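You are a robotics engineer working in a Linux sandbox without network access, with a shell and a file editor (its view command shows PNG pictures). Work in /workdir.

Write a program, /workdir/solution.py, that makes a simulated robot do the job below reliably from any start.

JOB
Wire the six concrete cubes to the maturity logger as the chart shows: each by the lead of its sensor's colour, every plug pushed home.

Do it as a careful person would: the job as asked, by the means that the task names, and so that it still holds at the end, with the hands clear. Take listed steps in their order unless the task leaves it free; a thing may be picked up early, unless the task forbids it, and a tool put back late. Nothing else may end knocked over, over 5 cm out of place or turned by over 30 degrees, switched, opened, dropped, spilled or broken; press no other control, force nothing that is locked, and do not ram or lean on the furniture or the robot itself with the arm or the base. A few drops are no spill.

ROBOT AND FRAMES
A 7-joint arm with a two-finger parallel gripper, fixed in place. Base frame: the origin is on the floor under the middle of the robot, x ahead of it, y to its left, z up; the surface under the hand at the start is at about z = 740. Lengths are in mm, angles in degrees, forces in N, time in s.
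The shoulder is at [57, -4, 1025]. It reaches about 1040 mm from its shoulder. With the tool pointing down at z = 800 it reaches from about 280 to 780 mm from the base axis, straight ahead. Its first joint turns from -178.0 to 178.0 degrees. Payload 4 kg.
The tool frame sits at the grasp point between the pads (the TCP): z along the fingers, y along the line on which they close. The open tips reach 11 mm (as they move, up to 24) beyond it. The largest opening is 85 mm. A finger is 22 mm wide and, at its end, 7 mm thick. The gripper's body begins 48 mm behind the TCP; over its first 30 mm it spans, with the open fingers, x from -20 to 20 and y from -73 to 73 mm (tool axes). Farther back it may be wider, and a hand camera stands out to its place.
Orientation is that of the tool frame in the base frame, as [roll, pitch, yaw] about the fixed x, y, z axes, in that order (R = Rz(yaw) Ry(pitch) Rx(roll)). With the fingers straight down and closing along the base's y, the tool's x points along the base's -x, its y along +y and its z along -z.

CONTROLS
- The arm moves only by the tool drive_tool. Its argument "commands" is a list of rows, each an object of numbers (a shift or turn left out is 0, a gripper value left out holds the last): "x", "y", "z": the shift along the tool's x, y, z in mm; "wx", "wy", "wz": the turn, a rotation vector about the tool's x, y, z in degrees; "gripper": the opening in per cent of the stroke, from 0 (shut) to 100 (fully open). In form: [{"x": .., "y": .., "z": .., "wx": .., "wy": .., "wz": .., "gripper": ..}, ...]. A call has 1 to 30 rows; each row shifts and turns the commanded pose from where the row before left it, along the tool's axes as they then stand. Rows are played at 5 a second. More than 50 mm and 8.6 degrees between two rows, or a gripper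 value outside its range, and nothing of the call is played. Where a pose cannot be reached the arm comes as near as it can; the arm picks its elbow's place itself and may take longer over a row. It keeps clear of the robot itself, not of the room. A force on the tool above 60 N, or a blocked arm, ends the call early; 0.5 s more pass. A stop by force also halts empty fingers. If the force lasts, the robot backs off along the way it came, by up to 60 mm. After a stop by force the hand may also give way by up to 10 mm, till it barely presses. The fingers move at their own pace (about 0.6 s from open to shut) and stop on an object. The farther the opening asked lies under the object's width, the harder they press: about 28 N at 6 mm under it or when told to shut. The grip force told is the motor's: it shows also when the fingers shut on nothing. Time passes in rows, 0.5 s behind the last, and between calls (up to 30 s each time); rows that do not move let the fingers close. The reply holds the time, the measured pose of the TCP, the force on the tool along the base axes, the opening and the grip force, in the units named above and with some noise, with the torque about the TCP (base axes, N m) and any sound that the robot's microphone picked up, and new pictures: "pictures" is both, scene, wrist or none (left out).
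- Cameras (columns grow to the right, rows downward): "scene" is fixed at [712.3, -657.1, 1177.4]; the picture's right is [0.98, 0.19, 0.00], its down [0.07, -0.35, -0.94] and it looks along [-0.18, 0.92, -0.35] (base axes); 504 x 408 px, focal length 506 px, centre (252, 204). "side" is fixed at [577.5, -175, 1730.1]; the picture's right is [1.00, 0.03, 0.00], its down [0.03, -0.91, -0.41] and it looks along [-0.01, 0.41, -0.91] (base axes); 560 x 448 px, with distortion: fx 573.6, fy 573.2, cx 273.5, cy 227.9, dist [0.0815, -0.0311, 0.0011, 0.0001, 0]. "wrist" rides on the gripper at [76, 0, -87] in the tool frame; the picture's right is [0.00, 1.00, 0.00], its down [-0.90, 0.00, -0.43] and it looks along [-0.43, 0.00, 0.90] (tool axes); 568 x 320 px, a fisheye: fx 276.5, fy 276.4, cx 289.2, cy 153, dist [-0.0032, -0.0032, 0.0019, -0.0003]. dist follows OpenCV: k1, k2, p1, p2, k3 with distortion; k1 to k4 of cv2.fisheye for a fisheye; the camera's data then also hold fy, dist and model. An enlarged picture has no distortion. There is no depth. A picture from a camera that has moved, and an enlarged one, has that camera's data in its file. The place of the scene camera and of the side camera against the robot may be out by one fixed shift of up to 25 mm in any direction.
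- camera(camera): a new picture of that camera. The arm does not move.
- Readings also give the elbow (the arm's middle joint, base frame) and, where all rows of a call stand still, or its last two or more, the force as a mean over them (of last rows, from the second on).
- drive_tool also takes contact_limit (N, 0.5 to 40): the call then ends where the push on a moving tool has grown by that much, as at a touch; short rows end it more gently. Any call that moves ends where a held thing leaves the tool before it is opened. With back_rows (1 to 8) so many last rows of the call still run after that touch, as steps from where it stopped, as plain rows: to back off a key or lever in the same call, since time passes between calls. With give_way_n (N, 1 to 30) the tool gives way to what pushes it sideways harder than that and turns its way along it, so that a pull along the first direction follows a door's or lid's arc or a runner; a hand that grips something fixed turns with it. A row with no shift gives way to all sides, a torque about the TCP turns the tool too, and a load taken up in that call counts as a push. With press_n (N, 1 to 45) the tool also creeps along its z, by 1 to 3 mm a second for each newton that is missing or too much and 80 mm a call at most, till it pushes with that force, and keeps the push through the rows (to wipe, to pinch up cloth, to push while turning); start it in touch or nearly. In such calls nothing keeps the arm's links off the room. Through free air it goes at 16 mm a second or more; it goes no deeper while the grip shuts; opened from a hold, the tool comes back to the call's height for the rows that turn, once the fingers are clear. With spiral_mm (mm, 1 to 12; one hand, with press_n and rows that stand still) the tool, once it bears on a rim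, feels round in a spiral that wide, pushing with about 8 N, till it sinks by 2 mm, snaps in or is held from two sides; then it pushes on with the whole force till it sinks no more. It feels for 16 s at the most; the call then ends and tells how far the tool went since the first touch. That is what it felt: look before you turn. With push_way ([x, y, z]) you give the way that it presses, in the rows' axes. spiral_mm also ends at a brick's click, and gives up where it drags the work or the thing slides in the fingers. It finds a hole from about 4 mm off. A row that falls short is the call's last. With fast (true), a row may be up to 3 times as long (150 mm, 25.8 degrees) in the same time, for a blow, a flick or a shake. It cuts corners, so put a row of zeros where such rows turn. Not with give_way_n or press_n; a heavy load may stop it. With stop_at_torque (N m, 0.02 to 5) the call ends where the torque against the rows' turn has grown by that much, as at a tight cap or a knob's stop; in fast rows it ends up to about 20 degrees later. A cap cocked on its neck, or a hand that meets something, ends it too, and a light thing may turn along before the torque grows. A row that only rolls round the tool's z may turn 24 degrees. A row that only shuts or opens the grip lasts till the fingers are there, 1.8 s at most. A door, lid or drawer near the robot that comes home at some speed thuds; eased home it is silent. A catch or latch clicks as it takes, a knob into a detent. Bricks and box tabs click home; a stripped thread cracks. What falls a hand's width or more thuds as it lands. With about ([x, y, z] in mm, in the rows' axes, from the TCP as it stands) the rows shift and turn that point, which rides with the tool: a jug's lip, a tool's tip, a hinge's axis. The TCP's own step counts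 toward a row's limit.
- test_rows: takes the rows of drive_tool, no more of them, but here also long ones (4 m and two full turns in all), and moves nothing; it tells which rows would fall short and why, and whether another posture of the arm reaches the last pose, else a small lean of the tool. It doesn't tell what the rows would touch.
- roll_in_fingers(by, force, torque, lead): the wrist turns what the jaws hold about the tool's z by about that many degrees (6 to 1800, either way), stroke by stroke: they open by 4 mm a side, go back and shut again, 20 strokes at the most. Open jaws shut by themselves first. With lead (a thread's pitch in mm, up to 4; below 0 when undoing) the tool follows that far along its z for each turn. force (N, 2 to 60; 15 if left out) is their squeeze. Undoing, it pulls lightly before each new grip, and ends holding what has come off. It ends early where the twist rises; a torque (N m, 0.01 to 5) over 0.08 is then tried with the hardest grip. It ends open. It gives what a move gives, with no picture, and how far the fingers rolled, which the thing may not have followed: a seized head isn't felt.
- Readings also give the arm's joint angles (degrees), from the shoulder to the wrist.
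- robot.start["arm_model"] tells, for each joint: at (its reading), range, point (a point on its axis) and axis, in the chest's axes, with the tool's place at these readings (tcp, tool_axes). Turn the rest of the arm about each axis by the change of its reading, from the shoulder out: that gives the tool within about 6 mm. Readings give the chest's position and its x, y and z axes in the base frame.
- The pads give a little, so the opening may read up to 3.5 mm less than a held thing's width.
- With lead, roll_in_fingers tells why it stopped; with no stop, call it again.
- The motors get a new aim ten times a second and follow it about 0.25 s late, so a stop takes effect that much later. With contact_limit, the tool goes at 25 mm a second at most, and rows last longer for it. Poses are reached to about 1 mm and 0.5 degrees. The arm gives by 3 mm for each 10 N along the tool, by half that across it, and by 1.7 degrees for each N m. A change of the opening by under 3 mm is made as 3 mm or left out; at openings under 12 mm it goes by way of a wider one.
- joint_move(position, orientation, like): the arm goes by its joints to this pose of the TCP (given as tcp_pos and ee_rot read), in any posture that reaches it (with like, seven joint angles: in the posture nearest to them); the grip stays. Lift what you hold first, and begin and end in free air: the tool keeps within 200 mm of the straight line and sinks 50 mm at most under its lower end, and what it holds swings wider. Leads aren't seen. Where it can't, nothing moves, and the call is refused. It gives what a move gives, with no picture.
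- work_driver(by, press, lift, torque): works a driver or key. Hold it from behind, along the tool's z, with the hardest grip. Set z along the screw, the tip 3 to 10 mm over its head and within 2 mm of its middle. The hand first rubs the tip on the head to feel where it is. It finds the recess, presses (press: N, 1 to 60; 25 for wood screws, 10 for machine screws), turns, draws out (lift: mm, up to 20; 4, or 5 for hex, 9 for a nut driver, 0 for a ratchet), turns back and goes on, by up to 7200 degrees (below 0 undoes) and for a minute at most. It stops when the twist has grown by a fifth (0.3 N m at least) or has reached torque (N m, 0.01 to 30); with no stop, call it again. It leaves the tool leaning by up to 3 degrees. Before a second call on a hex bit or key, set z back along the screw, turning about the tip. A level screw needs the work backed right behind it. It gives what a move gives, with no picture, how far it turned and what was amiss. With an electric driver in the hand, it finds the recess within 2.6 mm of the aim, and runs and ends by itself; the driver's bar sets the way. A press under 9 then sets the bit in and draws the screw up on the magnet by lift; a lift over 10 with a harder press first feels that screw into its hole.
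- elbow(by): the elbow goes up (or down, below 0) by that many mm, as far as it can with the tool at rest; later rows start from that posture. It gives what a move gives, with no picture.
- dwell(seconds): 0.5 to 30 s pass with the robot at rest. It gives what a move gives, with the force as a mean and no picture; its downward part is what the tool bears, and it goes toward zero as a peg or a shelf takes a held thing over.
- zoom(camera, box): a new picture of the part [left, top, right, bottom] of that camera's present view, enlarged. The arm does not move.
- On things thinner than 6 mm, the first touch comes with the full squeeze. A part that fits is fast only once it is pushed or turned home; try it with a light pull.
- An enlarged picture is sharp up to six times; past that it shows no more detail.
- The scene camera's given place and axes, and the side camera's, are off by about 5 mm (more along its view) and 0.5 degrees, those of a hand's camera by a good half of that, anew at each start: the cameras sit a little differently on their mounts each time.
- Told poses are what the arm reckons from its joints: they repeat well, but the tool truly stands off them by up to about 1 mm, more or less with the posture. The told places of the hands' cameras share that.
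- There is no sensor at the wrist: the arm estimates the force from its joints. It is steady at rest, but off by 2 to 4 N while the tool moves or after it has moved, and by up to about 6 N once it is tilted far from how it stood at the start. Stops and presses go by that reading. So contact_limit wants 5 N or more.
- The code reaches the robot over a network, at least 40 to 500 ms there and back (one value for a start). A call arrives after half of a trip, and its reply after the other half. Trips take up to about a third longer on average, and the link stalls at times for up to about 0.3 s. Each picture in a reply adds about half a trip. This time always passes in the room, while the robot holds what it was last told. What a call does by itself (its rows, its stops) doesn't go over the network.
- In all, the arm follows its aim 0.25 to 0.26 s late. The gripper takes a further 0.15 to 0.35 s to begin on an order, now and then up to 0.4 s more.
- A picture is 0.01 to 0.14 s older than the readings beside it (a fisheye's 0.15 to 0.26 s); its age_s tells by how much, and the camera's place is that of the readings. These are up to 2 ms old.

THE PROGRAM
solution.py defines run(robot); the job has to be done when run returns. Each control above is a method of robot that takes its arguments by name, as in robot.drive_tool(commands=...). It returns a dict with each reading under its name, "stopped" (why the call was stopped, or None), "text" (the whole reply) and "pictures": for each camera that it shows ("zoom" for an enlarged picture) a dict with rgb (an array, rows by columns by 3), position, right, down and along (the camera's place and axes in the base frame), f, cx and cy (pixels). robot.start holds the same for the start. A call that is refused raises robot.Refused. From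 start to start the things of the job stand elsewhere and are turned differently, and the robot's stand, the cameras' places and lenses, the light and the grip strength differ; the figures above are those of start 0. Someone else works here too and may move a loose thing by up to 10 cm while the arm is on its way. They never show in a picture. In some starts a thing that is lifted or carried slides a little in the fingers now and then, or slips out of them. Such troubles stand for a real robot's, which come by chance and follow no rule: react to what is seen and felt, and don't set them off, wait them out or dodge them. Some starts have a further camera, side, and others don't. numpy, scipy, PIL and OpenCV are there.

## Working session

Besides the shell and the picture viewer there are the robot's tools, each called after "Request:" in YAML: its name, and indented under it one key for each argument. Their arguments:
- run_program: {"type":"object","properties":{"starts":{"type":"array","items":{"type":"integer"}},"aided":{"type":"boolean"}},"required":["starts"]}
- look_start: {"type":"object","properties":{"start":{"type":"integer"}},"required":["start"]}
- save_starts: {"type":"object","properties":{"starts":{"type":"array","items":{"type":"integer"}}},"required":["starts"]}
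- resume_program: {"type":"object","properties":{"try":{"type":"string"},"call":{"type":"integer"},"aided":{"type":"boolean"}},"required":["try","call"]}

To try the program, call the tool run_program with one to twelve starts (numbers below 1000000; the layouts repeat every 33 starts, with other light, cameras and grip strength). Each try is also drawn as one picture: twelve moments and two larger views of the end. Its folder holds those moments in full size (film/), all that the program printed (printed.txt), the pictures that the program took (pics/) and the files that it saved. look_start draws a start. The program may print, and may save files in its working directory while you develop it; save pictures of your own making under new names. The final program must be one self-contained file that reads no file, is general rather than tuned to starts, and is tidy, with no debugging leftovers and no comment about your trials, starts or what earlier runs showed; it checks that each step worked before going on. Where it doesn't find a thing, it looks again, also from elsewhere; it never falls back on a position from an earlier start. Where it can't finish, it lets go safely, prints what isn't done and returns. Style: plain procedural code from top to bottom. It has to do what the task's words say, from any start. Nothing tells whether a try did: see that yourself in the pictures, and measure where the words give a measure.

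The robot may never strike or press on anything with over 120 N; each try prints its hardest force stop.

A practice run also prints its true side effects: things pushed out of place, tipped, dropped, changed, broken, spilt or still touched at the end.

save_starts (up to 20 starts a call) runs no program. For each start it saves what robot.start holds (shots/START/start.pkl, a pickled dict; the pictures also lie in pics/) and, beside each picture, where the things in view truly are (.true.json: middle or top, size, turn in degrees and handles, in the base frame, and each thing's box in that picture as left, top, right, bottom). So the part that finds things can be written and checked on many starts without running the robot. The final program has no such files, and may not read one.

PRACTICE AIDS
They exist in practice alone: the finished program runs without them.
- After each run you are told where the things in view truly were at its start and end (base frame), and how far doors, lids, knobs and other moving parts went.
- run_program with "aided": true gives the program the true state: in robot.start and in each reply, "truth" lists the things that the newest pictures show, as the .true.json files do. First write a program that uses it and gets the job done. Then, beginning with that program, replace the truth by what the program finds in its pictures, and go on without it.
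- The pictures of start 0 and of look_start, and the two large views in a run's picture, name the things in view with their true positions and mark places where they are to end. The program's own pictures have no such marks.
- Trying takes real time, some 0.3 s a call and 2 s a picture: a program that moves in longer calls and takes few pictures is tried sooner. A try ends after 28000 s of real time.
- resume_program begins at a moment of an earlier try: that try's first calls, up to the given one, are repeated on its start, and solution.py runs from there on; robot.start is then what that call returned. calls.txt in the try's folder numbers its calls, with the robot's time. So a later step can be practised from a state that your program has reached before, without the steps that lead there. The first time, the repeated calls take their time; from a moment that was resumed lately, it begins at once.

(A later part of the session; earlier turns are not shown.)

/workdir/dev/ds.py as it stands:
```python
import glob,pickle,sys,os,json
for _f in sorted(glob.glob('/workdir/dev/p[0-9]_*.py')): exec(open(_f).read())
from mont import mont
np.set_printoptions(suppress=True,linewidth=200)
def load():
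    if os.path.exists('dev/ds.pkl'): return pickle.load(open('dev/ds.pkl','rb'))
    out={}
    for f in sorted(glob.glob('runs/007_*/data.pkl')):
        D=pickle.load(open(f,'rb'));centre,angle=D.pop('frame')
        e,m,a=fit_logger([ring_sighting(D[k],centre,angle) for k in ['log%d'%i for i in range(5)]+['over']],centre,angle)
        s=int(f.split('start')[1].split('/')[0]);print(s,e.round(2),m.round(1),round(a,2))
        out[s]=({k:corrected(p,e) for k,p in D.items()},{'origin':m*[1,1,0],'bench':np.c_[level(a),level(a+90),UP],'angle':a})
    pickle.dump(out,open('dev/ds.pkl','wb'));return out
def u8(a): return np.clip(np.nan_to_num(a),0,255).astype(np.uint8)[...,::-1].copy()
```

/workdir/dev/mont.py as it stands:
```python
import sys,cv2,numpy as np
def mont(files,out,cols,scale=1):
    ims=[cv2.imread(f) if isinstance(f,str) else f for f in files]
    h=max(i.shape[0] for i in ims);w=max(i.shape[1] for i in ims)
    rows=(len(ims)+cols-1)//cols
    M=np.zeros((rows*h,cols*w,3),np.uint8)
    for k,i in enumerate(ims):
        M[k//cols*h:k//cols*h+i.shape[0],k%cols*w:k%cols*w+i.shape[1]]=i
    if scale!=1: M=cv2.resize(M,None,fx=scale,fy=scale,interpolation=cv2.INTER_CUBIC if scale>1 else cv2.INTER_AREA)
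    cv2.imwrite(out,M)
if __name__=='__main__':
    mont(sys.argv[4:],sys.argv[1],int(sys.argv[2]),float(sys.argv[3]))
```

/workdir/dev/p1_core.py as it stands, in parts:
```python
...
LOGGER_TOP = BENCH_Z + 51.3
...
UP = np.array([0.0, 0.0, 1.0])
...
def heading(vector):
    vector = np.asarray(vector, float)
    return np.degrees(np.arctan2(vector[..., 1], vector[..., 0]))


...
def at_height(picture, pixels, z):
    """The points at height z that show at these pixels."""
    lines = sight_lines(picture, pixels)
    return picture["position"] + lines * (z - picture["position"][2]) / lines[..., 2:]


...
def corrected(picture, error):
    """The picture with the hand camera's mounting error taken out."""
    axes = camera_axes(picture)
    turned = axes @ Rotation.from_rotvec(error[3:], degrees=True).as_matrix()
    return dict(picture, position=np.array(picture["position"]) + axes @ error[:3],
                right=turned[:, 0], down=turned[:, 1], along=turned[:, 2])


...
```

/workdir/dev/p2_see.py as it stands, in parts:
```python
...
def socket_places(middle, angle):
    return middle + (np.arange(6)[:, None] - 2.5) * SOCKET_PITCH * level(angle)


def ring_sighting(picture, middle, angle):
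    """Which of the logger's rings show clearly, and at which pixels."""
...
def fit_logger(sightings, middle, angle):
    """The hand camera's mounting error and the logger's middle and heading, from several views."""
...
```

View /workdir/dev/a.png

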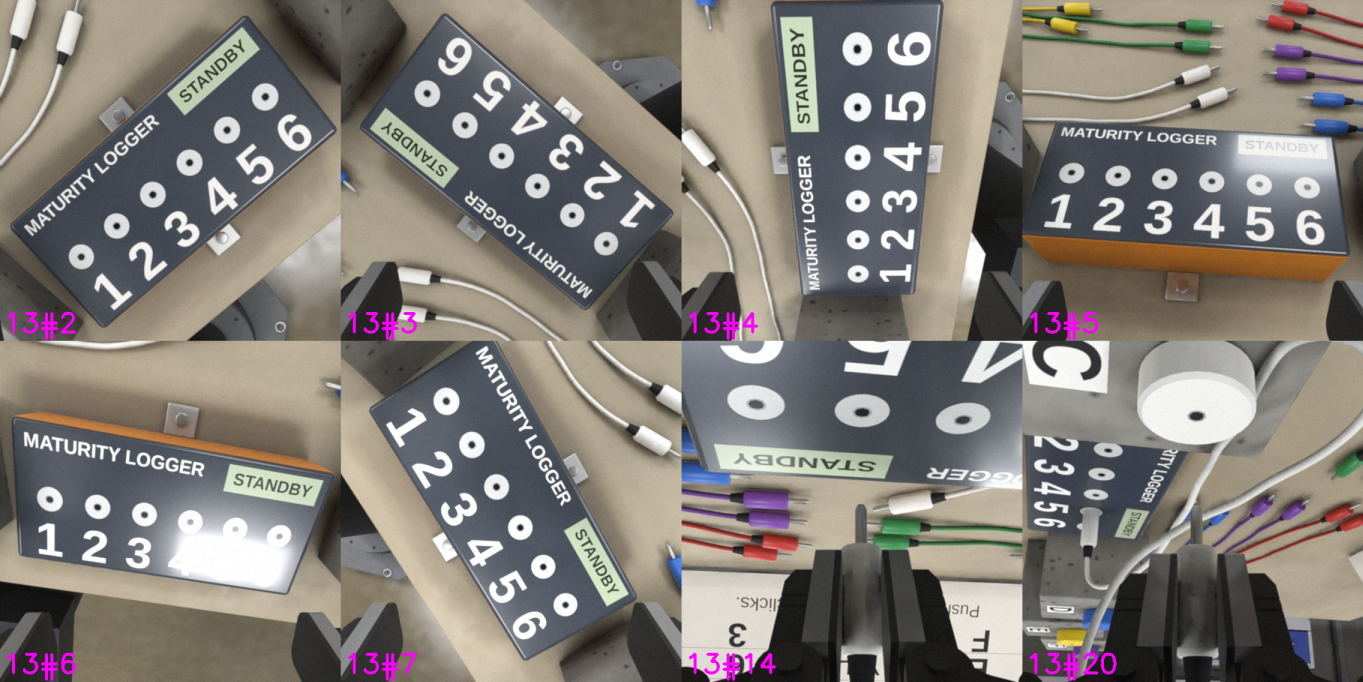

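```bash
cd /workdir; cat > dev/rp.py <<'E'
from ds import *
def metas(run,s):
    d='/workdir/runs/%03d_start%s'%(run,s);f=open(d+'/meta.pkl','rb');M={}
    fs=sorted(glob.glob(d+'/pics/*zoom.png'),key=lambda f:int(f.split('/')[-1].split('_')[0]))
    try:
        while 1:
            n,meta,pose,st=pickle.load(f);M[n]=(meta,pose,st,fs[n-1])
    except EOFError: pass
    return M
def pic(M,n,corr=True):
    meta,pose,st,f=M[n];p=dict(meta,rgb=cv2.imread(f)[...,::-1].copy())
    return corrected(p,st['camera error']) if corr else p
E
cat > dev/t6.py <<'E'
from rp import *
for s in (13,6):
    M=metas(11,s);st=M[2][2];mid=st['origin']+UP*LOGGER_TOP;ang=st['angle'];print(mid,ang,{k:v for k,v in M[2][0].items()})
    S=[ring_sighting(pic(M,n,False),mid,ang) for n in range(2,8)]
    e,m,a=fit_logger(S,mid,ang);print(e.round(2),m.round(1),a)
    for (p,clear,px),n in zip(S,range(2,8)):
        q=at_height(corrected(p,e),px,m[2])-socket_places(m,a)[clear];q0=at_height(p,px,LOGGER_TOP)
        print(M[n][1].round(),'res',q[:,:2].mean(0).round(2),q[:,:2].std(0).round(2),'raw',q0[:,:2].mean(0).round(1),round(float(heading(q0[-1]-q0[0])),2),np.linalg.norm(q0[-1]-q0[0]).round(1))
E
python3 dev/t6.py
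```

```text
[ 322.56113033 -224.61476459  791.3       ] 270.0 {'position': array([ 322.7, -224.8, 1119.9]), 'right': array([-0.6528, -0.7575,  0.0004]), 'down': array([-0.7512,  0.6473,  0.1298]), 'along': array([-0.0987,  0.0844, -0.9916]), 'f': 785.0, 'cx': 288.1, 'cy': 403.6, 'age_s': 0.239}
[-0.62 -1.66  5.96 -1.06  0.22 -2.08] [ 320.8 -220.5  790.1] 272.07031030490793
[ 288. -195. 1015.  -41.   18.   -0.] res [ 0.03 -0.17] [0.02 0.1 ] raw [ 324.3 -224.8] -90.01 167.7
[ 358. -196.  915. -140.   18.    0.] res [-0.01 -0.04] [0.04 0.07] raw [ 317.8 -222. ] -89.99 168.4
[ 322. -227.  933.  -90.   -2.   -0.] res [0.   0.12] [0.12 0.19] raw [ 320.  -224.7] -90.0 166.8
[ 198. -234.  892.    4.   53.    0.] res [-1.11  0.5 ] [0.5  0.38] raw [ 323.7 -220. ] -89.98 169.3
[ 325. -224.  933.   10.   -2.    0.] res [ 0.4  -0.32] [0.02 0.12] raw [ 325.6 -221. ] -90.08 167.5
[ 299. -264.  916.   59.   18.    0.] res [0.   0.04] [0.03 0.16] raw [ 323.3 -217.7] -90.04 168.6
[488.87683018 106.55629492 791.3       ] 315.0 {'position': array([ 489.9,  106.4, 1120.1]), 'right': array([ 0.2395, -0.9709,  0.0025]), 'down': array([-0.9625, -0.2371,  0.1322]), 'along': array([-0.1277, -0.034 , -0.9912]), 'f': 784.0, 'cx': 283.2, 'cy': 406.6, 'age_s': 0.211}
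[-1.01 -1.34  6.08 -0.26  0.15  0.31] [488.4 106.1 791.3] 314.52076843655317
[ 445.   95. 1015.   14.   18.   -0.] res [0.01 0.04] [0.02 0.02] raw [489.3 106.4] -45.17 168.2
[486. 152. 915. -86.  18.  -0.] res [0.14 0.1 ] [0.03 0.03] raw [488.3 105.6] -45.2 169.5
[491. 105. 932. -36.  -2.   0.] res [ 0.   -0.28] [0.   0.11] raw [488.7 105.2] -45.21 168.8
[424.  -1. 891.  59.  53.  -0.] res [-0.   -0.13] [0.02 0.04] raw [488.9 106.5] -45.19 169.4
[490. 109. 932.  64.  -2.   0.] res [-0.29  0.07] [0.05 0.06] raw [488.5 106.6] -45.18 169.2
[508.  65. 916. 114.  18.  -0.] res [0.08 0.13] [0.03 0.03] raw [488.4 106.8] -45.17 169.5
```

```bash
cd /workdir; grep -h -B3 "CARRY" runs/011_start0/log.txt | head -9 | cut -c1-170;  grep -h -B4 "CARRY" runs/011_start15/log.txt runs/011_start13/log.txt runs/011_start6/log.txt| grep -v near | cut -c1-170; grep -n "stop\|press\|store" runs/011_start13/printed.txt | head; grep -h "STOPPED" runs/011_*/log.txt; grep "^== \| == " runs/011_start13/log.txt | tr '\n' ';'
```

```text
566 #41   way 97.82 n 6 turn 67.29 top 997.54 q [-46.0, 76.0, 0.0, 32.0, 141.0, -104.0, -51.0]
592 #42  take True touch 0.83 width 11.50 miss 1.60
594 #42   way 26.44 n 4 turn 88.38 top 1030.00 q [-52.0, 23.0, 34.0, 98.0, 120.0, -64.0, 102.0]
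607 #42  CARRY FAILED 11.50
--
830 #48   way 124.14 n 5 turn 4.48 top 1050.00 q [-33.0, 68.0, 0.0, 52.0, 156.0, -105.0, -28.0]
857 #49  take True touch 0.63 width 12.10 miss 2.55
858 #49   way 27.24 n 5 turn 43.27 top 1030.00 q [-52.0, 23.0, 35.0, 98.0, 120.0, -64.0, 102.0]
871 #49  CARRY FAILED 11.50
--
312 #21   way 59.78 n 2 turn 0.19 top 831.91 q [20.0, 41.0, 48.0, 109.0, 148.0, -40.0, 145.0]
328 #22  take True touch 0.43 width 11.50 miss 2.46
330 #22   way 92.87 n 5 turn -169.39 top 940.00 q [66.0, 23.0, 89.0, 126.0, 152.0, -57.0, -33.0]
344 #22  CARRY FAILED 11.50
--
364 #22   way 61.94 n 2 turn -0.28 top 831.52 q [23.0, 41.0, 47.0, 108.0, 149.0, -41.0, 136.0]
380 #23  take True touch 0.63 width 11.50 miss 2.34
382 #23   way 92.73 n 5 turn -168.78 top 940.00 q [67.0, 23.0, 90.0, 127.0, 152.0, -56.0, -34.0]
397 #23  CARRY FAILED 11.50
--
417 #23   way 61.73 n 2 turn 0.10 top 831.69 q [23.0, 41.0, 47.0, 108.0, 149.0, -41.0, 135.0]
432 #24  take True touch 0.53 width 11.50 miss 2.03
434 #24   way 91.89 n 5 turn -167.23 top 940.00 q [66.0, 23.0, 89.0, 127.0, 152.0, -57.0, -33.0]
449 #24  CARRY FAILED 11.50
--
469 #24   way 61.27 n 2 turn -0.08 top 831.73 q [23.0, 41.0, 47.0, 108.0, 150.0, -42.0, 133.0]
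485 #25  take True touch 0.53 width 11.50 miss 2.10
487 #25   way 92.84 n 5 turn -168.80 top 940.00 q [66.0, 23.0, 90.0, 127.0, 152.0, -57.0, -33.0]
502 #25  CARRY FAILED 11.50
--
521 #25   way 61.79 n 2 turn -0.20 top 830.72 q [23.0, 41.0, 47.0, 108.0, 149.0, -41.0, 135.0]
538 #26  take True touch 0.63 width 12.00 miss 2.33
539 #26   way 93.24 n 5 turn -169.53 top 940.00 q [66.0, 23.0, 89.0, 127.0, 152.0, -57.0, -33.0]
554 #26  CARRY FAILED 11.50
--
1014 #69   way 21.17 n 2 turn -40.01 top 1050.00 q [53.0, 27.0, 0.0, 92.0, 59.0, 58.0, -102.0]
1038 #70  take True touch 0.33 width 11.60 miss 2.02
1040 #70   way 17.57 n 5 turn -121.65 top 980.00 q [-18.0, 16.0, 0.0, 117.0, -58.0, 42.0, -75.0]
1054 #70  CARRY FAILED 11.60
--
1075 #70   way 0.02 n 1 turn 0.17 top 830.00 q [56.0, 50.0, 0.0, 99.0, 82.0, 46.0, -138.0]
1090 #71  take True touch 0.13 width 11.60 miss 1.61
1092 #71   way 15.91 n 5 turn -123.32 top 980.00 q [-17.0, 16.0, 0.0, 116.0, -57.0, 42.0, -76.0]
1106 #71  CARRY FAILED 11.60
--
1128 #71   way 0.01 n 1 turn 0.12 top 830.00 q [55.0, 49.0, 0.0, 100.0, 84.0, 45.0, -139.0]
1144 #72  take True touch 0.33 width 11.60 miss 1.55
1145 #72   way 16.04 n 5 turn -123.46 top 980.00 q [-18.0, 16.0, 0.0, 117.0, -57.0, 42.0, -75.0]
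1159 #72  CARRY FAILED 11.60
--
1181 #72   way 0.01 n 1 turn -0.06 top 830.00 q [55.0, 49.0, 0.0, 101.0, 84.0, 45.0, -139.0]
1196 #73  take True touch 0.33 width 11.60 miss 2.30
1198 #73   way 15.71 n 5 turn -122.04 top 980.00 q [-17.0, 16.0, 0.0, 116.0, -57.0, 42.0, -76.0]
1212 #73  CARRY FAILED 11.60
--
1234 #73   way 0.02 n 1 turn -0.10 top 830.00 q [55.0, 50.0, 0.0, 99.0, 82.0, 46.0, -138.0]
1250 #74  take True touch 0.23 width 11.60 miss 1.59
1251 #74   way 15.50 n 5 turn -120.86 top 980.00 q [-18.0, 16.0, 0.0, 117.0, -58.0, 42.0, -75.0]
1265 #74  CARRY FAILED 11.60
75 #10 == white logger;165 #17 == white sensor;573 #26 == blue logger;705 #32 == blue sensor;891 #43 == red logger;977 #49 == red sensor;1049 #56 == yellow logger;1171 #64 == yellow sensor;1219 #71 == green logger;1329 #78 == purple logger;1545 #89 == green sensor;1915 #109 == purple sensor;
```

View /workdir/runs/011_start13/film.png

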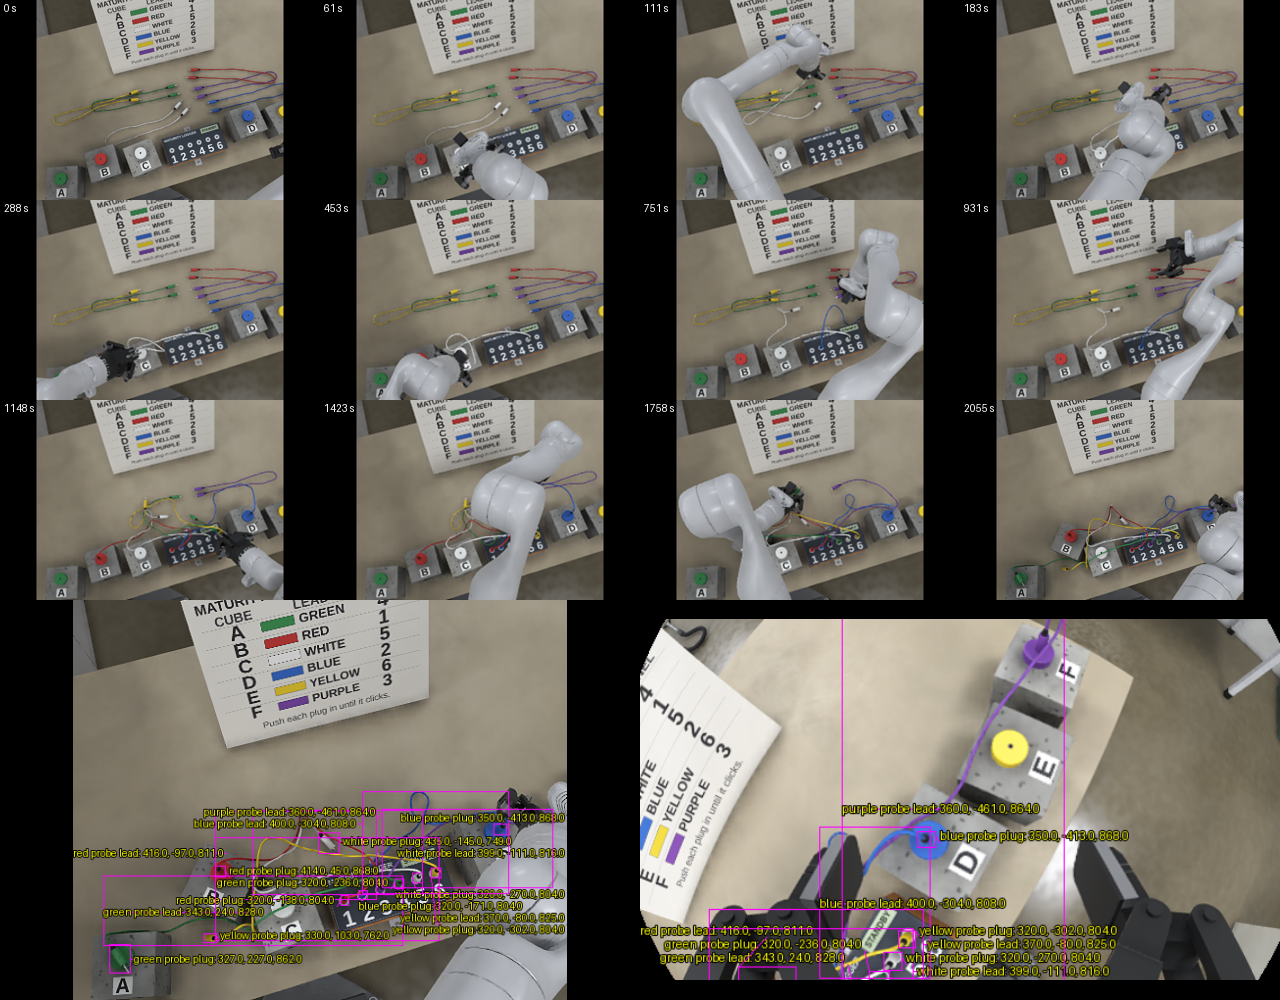

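```bash
cd /workdir; ls dev runs; cat dev/build.sh; cat dev/p1_core.py
```

```text
dev:
a.png
b.png
base0.py
build.sh
c.png
cal.pkl
ds.pkl
ds.py
e1.py
e2.py
e3.py
e4.py
ends.py
held.py
hov.py
ins.py
jobs.pkl
kin0.py
lay.py
lg.sh
mont.py
multi.py
p1_core.py
p2_see.py
p3_things.py
p4_chart.py
p5_plugs.py
p6_survey.py
p7_pick.py
p8_plug.py
p9_dev.py
pics.py
rp.py
show.py
t1.py
t10.py
t2.py
t3.py
t4.py
t5.py
t6.py
t7.py
t8.py
t9.py
util0.py
x1.py
x2.py

runs:
003_start0
004_start0
005_start0
006_start5
007_start0
007_start1
007_start11
007_start13
007_start15
007_start18
007_start19
007_start2
007_start4
007_start6
007_start7
008_start0
008_start13
008_start2
008_start6
009_start2
010_start2
011_start0
011_start13
011_start15
011_start2
011_start6
012_start2
013_start2
#!/bin/bash
cd /workdir
if [ "$1" = final ]; then cat dev/p[1-8]_*.py | grep -v '# DEV$' > solution.py; else cat dev/p[1-9]_*.py > solution.py; fi
python3 -c "import ast;ast.parse(open('solution.py').read())"; wc -l solution.py
"""Wire six concrete cubes to the maturity logger as its chart shows."""
from itertools import product

import cv2
import numpy as np
from scipy.optimize import least_squares, linear_sum_assignment, minimize
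from scipy.spatial.distance import cdist
from scipy.spatial.transform import Rotation

# Sizes of the things on the bench, in mm.
BENCH_Z = 740.0
LOGGER_TOP = BENCH_Z + 51.3
CUBE_SIDE = 100.0
CUBE_TOP = BENCH_Z + CUBE_SIDE
SENSOR_TOP = CUBE_TOP + 15.3
SENSOR_RADIUS = 18.7
RING_RADIUS = 8.7
HOLE_RADIUS = 2.3
SOCKET_PITCH = 33.0
PLUG_RADIUS = 6.0
PLUG_Z = BENCH_Z + PLUG_RADIUS
BOOT_END, BARREL_BACK, BARREL_FRONT, PIN_TIP = -26.0, -18.0, 12.0, 26.0  # from the plug's middle
CHART_SIZE = (430.0, 305.0)
CHART_LEAN = 30.0
CHART_ROWS = 229.0 - 32.8 * np.arange(6)
SWATCH_COLUMN, SWATCH_SIZE, DIGIT_COLUMN = -64.0, (60.0, 18.0), 127.0
UP = np.array([0.0, 0.0, 1.0])
BENCH = (UP * BENCH_Z / 2, np.eye(3), np.array([2000.0, 2000.0, BENCH_Z / 2]))

# The hand, in mm and degrees.
CAMERA_PLACE = np.array([76.0, 0.0, -87.0])
PAD_HALF, PAD_END = 11.0, 23.1
OPENING = 24.0
PICK_TILT = 50.0
HOVER = 55.0
CARRY_HEIGHT = 870.0
POKES = [(0, 0), (2, 0), (-2, 0), (1, 2), (-1, -2), (1, -2), (-1, 2), (4, 0), (-4, 0), (3, 2), (-3, -2), (3, -2), (-3, 2),
         (6, 0), (-6, 0), (0, 4), (0, -4)]  # where to feel for a hole: along the hand's facing and across it
SWIVELS = np.arange(-60, 61, 15.0)
ROUGH_HAND = np.array([(10, 0, 22, 22), (0, 25, 0, 24), (0, -25, 0, 24), (0, 48, -50, 26), (0, -48, -50, 26), (0, 0, -60, 35),
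                       (-35, 0, -88, 26), (78, 0, -88, 22), (58, 0, -150, 40), (0, 0, -125, 44), (0, 0, -185, 44),
                       (0, 0, -245, 44), (0, 0, -310, 60)], float)  # balls [x, y, z, radius] that cover the hand

# Views in which to look for plugs: along the row, away from the robot, and the camera's distance.
SEARCH_VIEWS = [(0, 175, 380), (-180, 200, 330), (180, 200, 330), (0, 260, 300), (0, 100, 280),
                (-350, 160, 330), (350, 160, 330)]

# Each lead colour's hue, how far that may be off, and the saturation under which it isn't that colour.
HUES = {"red": (2, 10, 0.35), "yellow": (56, 11, 0.36), "green": (130, 28, 0.25),
        "blue": (214, 18, 0.3), "purple": (277, 24, 0.25)}
COLOURS = [*HUES, "white"]

# The digits 1 to 6 as pen strokes.
DIGITS = [[(1, 4), (5, 1), (5, 15), (1, 15), (9, 15)],
          [(1, 4), (3, 1), (7, 1), (9, 4), (8, 7), (2, 12), (1, 15), (9, 15)],
          [(1, 4), (3, 1), (7, 1), (9, 4), (5, 8), (9, 11), (7, 15), (3, 15), (1, 12)],
          [(7, 15), (7, 1), (1, 11), (9, 11)],
          [(8, 1), (2, 1), (1, 8), (5, 6), (9, 9), (8, 14), (4, 15), (1, 13)],
          [(9, 3), (6, 1), (2, 3), (1, 10), (3, 15), (7, 15), (9, 11), (7, 7), (1, 9)]]


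# ---------------------------------------------------------------- geometry

def wrap(degrees):
    return (degrees + 180.0) % 360.0 - 180.0


def heading(vector):
    vector = np.asarray(vector, float)
    return np.degrees(np.arctan2(vector[..., 1], vector[..., 0]))


def level(degrees):
    """The horizontal unit vector with this heading."""
    angle = np.radians(degrees)
    return np.stack([np.cos(angle), np.sin(angle), np.zeros_like(angle)], -1)


def hand_axes(pose):
    """The tool's axes for poses [x, y, z, facing, tilt, roll].

    The camera's side of the hand points to the heading 'facing'; 'tilt' swings the
    fingers towards that heading and 'roll' leans the hand sideways about it.
    """
    pose = np.asarray(pose, float)
    angles = np.stack([pose[..., 3], pose[..., 5], -pose[..., 4]], -1)
    return Rotation.from_euler("ZXY", angles, degrees=True).as_matrix() * [1, -1, -1]


def pose_with(point, place, facing, tilt, roll=0.0):
    """The poses that put a point given in the tool's frame at a place."""
    angles = np.stack(np.broadcast_arrays(facing, tilt, roll), -1).astype(float)
    pose = np.concatenate([np.zeros_like(angles), angles], -1)
    pose[..., :3] = place - (hand_axes(pose) @ np.asarray(point, float)[..., None])[..., 0]
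    return pose


def shifted(pose, by):
    pose = np.array(pose, float)
    pose[..., :3] += by
    return pose


def pose_from(place, axes):
    angles = Rotation.from_matrix(axes * [1, -1, -1]).as_euler("ZXY", degrees=True)
    return np.concatenate([place, angles[..., [0, 2, 1]] * [1, -1, 1]], -1)


def present_pose(job):
    reading = job["reading"]
    return pose_from(reading["tcp_pos"], Rotation.from_euler("xyz", reading["ee_rot"], degrees=True).as_matrix())


def in_base(poses, points):
    """Where points given in the tool's frame are, for each pose."""
    return poses[..., None, :3] + np.asarray(points, float) @ np.swapaxes(hand_axes(poses), -1, -2)


def combinations(*choices):
    """Every combination of the choices, as one flat array for each."""
    return [values.ravel().astype(float) for values in np.meshgrid(*choices)]


def to_bench(job, points):
    """Base frame to bench frame: along the row of sockets, away from the robot, up."""
    return (np.asarray(points, float) - job["origin"]) @ job["bench"]


def from_bench(job, points):
    return np.asarray(points, float) @ job["bench"].T + job["origin"]


# ---------------------------------------------------------------- pictures

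def camera_axes(picture):
    return np.array([picture["right"], picture["down"], picture["along"]], float).T


def project(picture, points):
    """The pixels at which points show."""
    seen = (np.asarray(points, float) - picture["position"]) @ camera_axes(picture)
    off_axis = np.maximum(np.hypot(seen[..., 0], seen[..., 1]), 1e-9)
    if picture.get("model") == "fisheye":
        scale = np.arctan2(off_axis, seen[..., 2]) / off_axis
    else:
        scale = 1 / np.maximum(seen[..., 2], 1e-3)
    return seen[..., :2] * (scale * picture["f"])[..., None] + [picture["cx"], picture["cy"]]


def sight_lines(picture, pixels):
    flat = (np.asarray(pixels, float) - [picture["cx"], picture["cy"]]) / picture["f"]
    if picture.get("model") == "fisheye":
        angle = np.maximum(np.linalg.norm(flat, axis=-1, keepdims=True), 1e-9)
        lines = np.concatenate([flat * np.sin(angle) / angle, np.cos(angle)], -1)
    else:
        lines = np.concatenate([flat, np.ones_like(flat[..., :1])], -1)
    lines = lines @ camera_axes(picture).T
    return lines / np.linalg.norm(lines, axis=-1, keepdims=True)


def at_height(picture, pixels, z):
    """The points at height z that show at these pixels."""
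    lines = sight_lines(picture, pixels)
    return picture["position"] + lines * (z - picture["position"][2]) / lines[..., 2:]


def sample(picture, points, image=None):
    """The picture's colours at a grid of points; NaN outside the picture."""
    pixels = (project(picture, points) - 0.5).astype(np.float32)
    image = picture["rgb"] if image is None else image
    return cv2.remap(image.astype(np.float32), pixels[..., 0], pixels[..., 1], cv2.INTER_LINEAR,
                     borderMode=cv2.BORDER_CONSTANT, borderValue=(np.nan,) * 4)


def plane_grid(centre, right, down, half_width, half_height, step):
    """A grid of points on a plane, in rows and columns like a picture of it."""
    across = np.arange(-round(half_width / step), round(half_width / step) + 1) * step
    along = np.arange(-round(half_height / step), round(half_height / step) + 1) * step
    return centre + across[None, :, None] * right + along[:, None, None] * down


def top_grid(centre, half, step, facing=0.0):
    return plane_grid(centre, level(facing), level(facing - 90), half, half, step)


def corrected(picture, error):
    """The picture with the hand camera's mounting error taken out."""
    axes = camera_axes(picture)
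    turned = axes @ Rotation.from_rotvec(error[3:], degrees=True).as_matrix()
    return dict(picture, position=np.array(picture["position"]) + axes @ error[:3],
                right=turned[:, 0], down=turned[:, 1], along=turned[:, 2])


def close_up(job, centre, radius):
    """An enlarged picture, by the hand camera, of a ball round a place."""
    note(job, job["robot"].dwell(seconds=0.5))
    lens, pose = job["lens"], present_pose(job)
    axes = hand_axes(pose)
    in_tool = (np.asarray(centre, float) - pose[:3]) @ axes
    column, row = project(lens, in_tool)
    half = lens["f"] * np.arctan(radius / np.linalg.norm(in_tool - lens["position"]))
    height, width = lens["rgb"].shape[:2]
    half = min(max(half, 30.0), height / 2)
    column, row = np.clip(column, half, width - half), np.clip(row, half, height - half)
    box = [float(v) for v in (column - half, row - half, column + half, row + half)]
    picture = job["robot"].zoom(camera="wrist", box=box)["pictures"]["zoom"]
    keep(job, picture)  # DEV
    return corrected(picture, job["camera error"])


def lens_in_tool(job):
    """The hand camera's plain picture, with its place and axes in the tool's frame."""
    picture, pose = job["reading"]["pictures"]["wrist"], present_pose(job)
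    axes = hand_axes(pose)
    lens = dict(picture, position=(np.array(picture["position"]) - pose[:3]) @ axes)
    for name in ("right", "down", "along"):
        lens[name] = np.array(picture[name]) @ axes
    return lens


# ---------------------------------------------------------------- reach and room

def arm_sizes(start):
    model = start["arm_model"]
    points = np.array(model["point"]) + start["chest position"]
    tcp = np.array(model["tcp"]) + start["chest position"]
    return {"shoulder": np.array([points[0, 0], points[0, 1], points[1, 2]]),
            "upper": np.linalg.norm(points[3] - points[1]),
            "fore": np.linalg.norm(points[5] - points[3]),
            "hand": np.linalg.norm(tcp - points[5]),
            "range": np.array(model["range"])}


def turned(axis, angles):
    """The matrices of turns about the y or z axis."""
    cos, sin = np.cos(np.radians(angles)), np.sin(np.radians(angles))
    one, nil = np.ones_like(cos), np.zeros_like(cos)
    rows = [[cos, nil, sin], [nil, one, nil], [-sin, nil, cos]] if axis == "y" else [[cos, -sin, nil], [sin, cos, nil], [nil, nil, one]]
    return np.moveaxis(np.array(rows), (0, 1), (-2, -1))


def ball_joint(axes):
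    """The angles about z, y and z that give these axes."""
    return np.degrees([np.arctan2(axes[..., 1, 2], axes[..., 0, 2]), np.arccos(np.clip(axes[..., 2, 2], -1, 1)),
                       np.arctan2(axes[..., 2, 1], -axes[..., 2, 0])])


def postures(job, poses):
    """For each pose and each swivel of the elbow: the joint angles, and their least distance from a limit."""
    arm, poses = job["arm"], np.atleast_2d(poses)[:, None]
    axes = hand_axes(poses[:, 0])[:, None]
    wrist = poses[..., :3] - arm["hand"] * axes[..., 2] - arm["shoulder"]
    span, upper, fore = np.linalg.norm(wrist, axis=-1), arm["upper"], arm["fore"]
    bend = np.arccos(np.clip((span ** 2 - upper ** 2 - fore ** 2) / (2 * upper * fore), -1, 1))
    rise, bend = np.degrees([np.arctan2(fore * np.sin(bend), upper + fore * np.cos(bend)), bend])
    upper_axes = (turned("z", heading(wrist)) @ turned("y", np.degrees(np.arccos(wrist[..., 2] / span)))
                  @ turned("z", SWIVELS) @ turned("y", -rise))
    swing, lean, twist = ball_joint(upper_axes)
    back = np.abs(wrap(swing - heading(wrist))) > 90
    roll, flex, spin = ball_joint(np.swapaxes(upper_axes @ turned("y", bend), -1, -2) @ axes * [-1, -1, 1])
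    over = 180 * job["flipped"]
    joints = np.stack([wrap(swing + 180 * back), np.where(back, -lean, lean), wrap(180 * back - twist), bend + 0 * twist,
                       wrap(over - roll), -flex if over else flex, wrap(over - spin)], -1)
    spare = np.minimum(joints - arm["range"][:, 0], arm["range"][:, 1] - joints).min(-1)
    elbow_room = room_for((arm["shoulder"] + upper * upper_axes[..., 2])[..., None, :], 110, job["walls"])
    return joints, np.minimum.reduce([spare, joints[..., 3] - 15, flex - 10, elbow_room / 4])


def spare_at(job, poses, heights=(0.0,)):
    """For each pose and swivel, the least distance from a limit while the hand rises by these heights."""
    spares = [postures(job, shifted(poses, UP * height))[1] for height in heights]
    return np.minimum(np.min(spares, 0), 20) - 0.06 * np.abs(SWIVELS)


def poses_at(job, joints):
    """The poses that rows of joint angles give."""
    arm = job["arm"]
    upper = Rotation.from_euler("ZYZ", joints[:, :3] * [1, 1, -1], degrees=True)
    fore = upper * Rotation.from_euler("Y", joints[:, 3:4], degrees=True)
    axes = (fore * Rotation.from_euler("ZYZ", joints[:, 4:] * [-1, 1, -1], degrees=True)).as_matrix() * [-1, -1, 1]
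    wrist = arm["shoulder"] + arm["upper"] * upper.apply(UP) + arm["fore"] * fore.apply(UP)
    return pose_from(wrist + arm["hand"] * axes[:, :, 2], axes)


def hand_balls(opening):
    """Balls [x, y, z, radius] in the tool's frame that cover the hand."""
    inner = opening / 2
    balls = [(x, inner + 3.5, z, 3.5) for x in (-7.5, 0, 7.5) for z in (19.5, 12, 4, -4, -11)]
    balls += [(x, inner + 10, z, 4) for x in (-6, 6) for z in (13, 4, -5)]
    for part in np.linspace(0, 1, 6):
        balls += [(x, (inner + 20) * (1 - part) + 61 * part, -20 - 42 * part, 7) for x in (-8, 8)]
        balls += [(x, (inner + 6) * (1 - part) + 14 * part, -20 - 45 * part, 7) for x in (-13, 13)]
    balls += [(0, 45, -70, 14), (0, 22, -72, 20)]
    balls += [(-45, 9, z, 11) for z in (-74, -86, -98)] + [(60, 30, -154, 20)]
    balls += [(x, -y, z, radius) for x, y, z, radius in balls]
    balls += [(80, 0, -84, 19), (55, 0, -99, 10), (60, 0, -154, 20)]
    balls += [(27 * np.cos(a), 27 * np.sin(a), -94, 11) for a in np.arange(12) * np.pi / 6]
    balls += [(0, 0, z, 42) for z in range(-125, -280, -30)] + [(0, 0, -310, 60)]
    return np.array(balls, float)


def block(centre, facing, size, lean=0.0):
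    """An obstacle: a box with its middle, its axes and half its size."""
    axes = Rotation.from_euler("ZX", [facing, -lean], degrees=True).as_matrix()
    return np.asarray(centre, float), axes, np.asarray(size, float) / 2


def room_for(points, radii, blocks):
    """The least gap between each set of balls and the obstacles."""
    gap = np.full(points.shape[:-2], np.inf)
    for centre, axes, half in blocks:
        beyond = np.abs((points - centre) @ axes) - half
        distance = np.linalg.norm(np.maximum(beyond, 0), axis=-1) + np.minimum(beyond.max(-1), 0)
        gap = np.minimum(gap, (distance - radii).min(-1))
    return gap


def hand_room(job, poses, opening, more=()):
    """For each pose, the hand's gap to the things on the bench and to the bench itself."""
    balls = hand_balls(opening)
    points = in_base(np.atleast_2d(poses), balls[:, :3])
    gap = room_for(points, balls[:, 3], [*job["obstacles"].values(), *more])
    behind_pads = balls[:, 2] < -15
    above_bench = (points[:, behind_pads, 2] - balls[behind_pads, 3]).min(1) - BENCH_Z
    return np.minimum(gap, above_bench)


def bench_block(job, low, high):
    """An obstacle between two corners given in the bench's frame."""
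    return block(from_bench(job, np.add(low, high) / 2), job["angle"], np.subtract(high, low))


# ---------------------------------------------------------------- moving

def note(job, reading):
    job["reading"] = reading
    job["clicks"] += str(reading.get("heard")).count("snap")
    return reading


def line_of_poses(start, goal, step):
    change = goal - start
    change[3] = wrap(change[3])
    count = max(np.linalg.norm(change[:3]) / step, (np.linalg.norm(change[3:5]) + abs(change[5])) / 7.5, 1)
    return start + np.linspace(0, 1, int(np.ceil(count)) + 1)[1:, None] * change


def rows_through(start, poses):
    poses = np.vstack([start, poses])
    axes = hand_axes(poses)
    back = axes[:-1].transpose(0, 2, 1)
    shifts = (back @ np.diff(poses[:, :3], axis=0)[:, :, None])[:, :, 0]
    turns = Rotation.from_matrix(back @ axes[1:]).as_rotvec(degrees=True)
    return [dict(zip(("x", "y", "z", "wx", "wy", "wz"), map(float, row))) for row in np.c_[shifts, turns]]


def miss(job, goal):
    """How far the hand is from poses, with a degree counted as 2 mm."""
    pose = present_pose(job)
    angle = Rotation.from_matrix(hand_axes(pose).T @ hand_axes(goal)).magnitude()
    return np.linalg.norm(pose[:3] - goal[..., :3], axis=-1) + 2 * np.degrees(angle)


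def go(job, *goals, opening=None, step=40.0, **options):
    """Drive in straight lines through poses; True if nothing stopped the arm."""
    starts = [present_pose(job), *goals]
    rows = rows_through(starts[0], np.vstack([line_of_poses(*ends, step) for ends in zip(starts, goals)])) + [{"x": 0.0}]
    if opening is not None:
        rows[0]["gripper"] = float(opening / 0.85)
    for first in range(0, len(rows), 30):
        if note(job, job["robot"].drive_tool(commands=rows[first:first + 30], **options))["stopped"]:
            return False
    return True


def set_fingers(job, opening):
    rows = [{"gripper": float(opening / 0.85)}, {"x": 0.0}, {"x": 0.0}]
    return note(job, job["robot"].drive_tool(commands=rows))["gripper_width"]


def route(job, start, start_joints, goal, turn, least_height, onward):
    """The cheapest way over everything to above a goal, with the hand turning by so much: its cost and joint angles.

    Each stage of the way may be raised, tilted or moved in or out, and may have any swivel of the elbow.
    """
    change = goal - start
    change[3] = turn
    count = int(max(np.linalg.norm(change[:2]) / 45, np.abs(change[3:]).max() / 14)) + 3
    lift, tilt, outward = combinations([0, 35, 70, 110, 160, 220], [0, -20, 20, -40, 40], [0, -50, 50])
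    stages = start + np.linspace(0, 1, count)[:, None, None] * change + np.zeros((len(lift), 6))
    stages[..., 2] = np.maximum(stages[..., 2], least_height + lift)
    stages[..., 4] += tilt
    stages[..., :3] += outward[:, None] * level(heading(stages[..., :3] - job["arm"]["shoulder"]))
    joints, spare = (part.reshape(count, len(lift), *part.shape[1:]) for part in postures(job, stages.reshape(-1, 6)))
    room = room_for(in_base(stages.reshape(-1, 6), ROUGH_HAND[:, :3]), ROUGH_HAND[:, 3],
                    [*job["obstacles"].values(), *job["cables"], BENCH]).reshape(count, -1)
    aside = 0.04 * np.abs(tilt) + 0.03 * np.abs(outward)
    costs = np.maximum(20 - room, 0) + 0.015 * lift + aside
    costs[[0, -1]] += 20 * aside
    spare[-1] = np.minimum(spare[-1], spare_at(job, goal, [0, -onward]))
    costs = costs[..., None] + 0.01 * np.abs(SWIVELS) + np.maximum(7 - spare, 0) + 200 * np.maximum(2 - spare, 0)
    costs[-1] += np.maximum(14 - spare[-1], 0)

    joints = joints.reshape(count, -1, 7)
    total, before, choices = np.zeros(1), np.array([start_joints]), []
    for stage, cost in zip(joints, costs.reshape(count, -1)):
        sums = total[:, None] + cdist(before, stage, "sqeuclidean") / 400
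        choices.append(sums.argmin(0))
        total, before = sums.min(0) + cost, stage
    way, index = [], total.argmin()
    for stage, choice in zip(joints[::-1], choices[::-1]):
        way.append(stage[index])
        index = choice[index]
    return total.min(), np.array([start_joints, *way[::-1]])


def corners_of(job, way):
    """As few of a way's postures as keep the hand near it when the joints move evenly from one to the next."""
    way = np.vstack([np.linspace(one, other, int(np.abs(other - one).max() / 40) + 2)[:-1]
                     for one, other in zip(way, way[1:])] + [way[-1:]])
    places, first, corners = poses_at(job, way)[:, :3], 0, []
    while first < len(way) - 1:
        for last in range(len(way) - 1, first, -1):
            passed = poses_at(job, np.linspace(way[first], way[last], 30))[:, :3]
            planned = np.vstack(np.linspace(places[first:last], places[first + 1:last + 1], 6))
            gaps = cdist(passed, planned)
            if max(gaps.min(0).max(), gaps.min(1).max()) < 22 and np.abs(way[last] - way[first]).max() < 130:
                break
        corners.append(way[last])
        first = last
    return corners


def travel(job, goal, least_height=830.0, onward=0.0):
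    """Go up, over and down to a pose from which the hand is to go so far on down; True if it got there."""
    ends = present_pose(job), job["reading"]["joint angles"], goal
    turn = wrap(goal[3] - ends[0][3])
    cost, way = route(job, *ends, turn, least_height, onward)
    if cost > 90:
        other_cost, other_way = route(job, *ends, turn - np.copysign(360, turn), least_height, onward)
        way = other_way if other_cost + 40 < cost else way
    corners = corners_of(job, way)
    log(job, "  way", cost, "n", len(corners), "turn", wrap(np.diff(poses_at(job, way)[:, 3])).sum(), "top", poses_at(job, way)[:, 2].max(), "q", way[-1].round())  # DEV
    for joints in corners:
        pose = poses_at(job, joints[None])[0]
        angles = Rotation.from_matrix(hand_axes(pose)).as_euler("xyz", degrees=True)
        try:
            reading = note(job, job["robot"].joint_move(position=pose[:3].tolist(), orientation=angles.tolist(), like=joints.tolist()))
        except job["robot"].Refused as refusal:
            log(job, "  REFUSED", refusal, pose, joints)  # DEV
            continue
        if np.abs(reading["joint angles"] - joints).max() > 25: log(job, "  OFF", np.round(reading["joint angles"]), joints.round())  # DEV
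        if reading["stopped"]:
            log(job, "  STOPPED", reading["stopped"], pose)  # DEV
            return False
    if np.linalg.norm(present_pose(job)[:2] - goal[:2]) > 90:
        return False
    return (miss(job, goal) < 2 or go(job, goal)) and miss(job, goal) < 8


def flip_wrist(job, flipped):
    """Change between the wrist's two postures, high up; each lets the hand turn through the gap in the other's range."""
    if flipped != job["flipped"]:
        swing = heading(from_bench(job, [0, 100, 0]) - job["arm"]["shoulder"])
        spin = np.clip(wrap(present_pose(job)[3] - swing), -150, 150)
        travel(job, poses_at(job, np.array([[swing, 0, 0, 125, 0, 25, np.copysign(max(abs(spin), 60), spin)]]))[0])
        job["flipped"] = flipped


def look_at(job, target, distance, radius, slope=0.0, facing=None):
    """A picture of a place from about this distance and slope off the vertical."""
    flip_wrist(job, False)
    facing = heading(target - job["arm"]["shoulder"]) if facing is None else facing
    turn, lean, farther = combinations(np.arange(-90, 91, 15), np.arange(-30, 46, 5), [0, 40, 80, 140])
    aim = CAMERA_PLACE + (distance + farther)[:, None] * [-np.sin(np.radians(18)), 0, np.cos(np.radians(18))]
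    poses = pose_with(aim, target, facing + turn, slope + lean + 18)
    cost = np.abs(lean) + 0.1 * np.abs(turn) + 0.15 * farther + 20 * np.maximum(6 - spare_at(job, poses).max(1), 0)
    cost += 5 * np.maximum(30 - hand_room(job, poses, 85, job["cables"]), 0)
    if miss(job, poses[cost.argmin()]) > 5:
        travel(job, poses[cost.argmin()])
    if job["reading"]["gripper_width"] < 80:
        set_fingers(job, 85)
    return close_up(job, target, radius)
```

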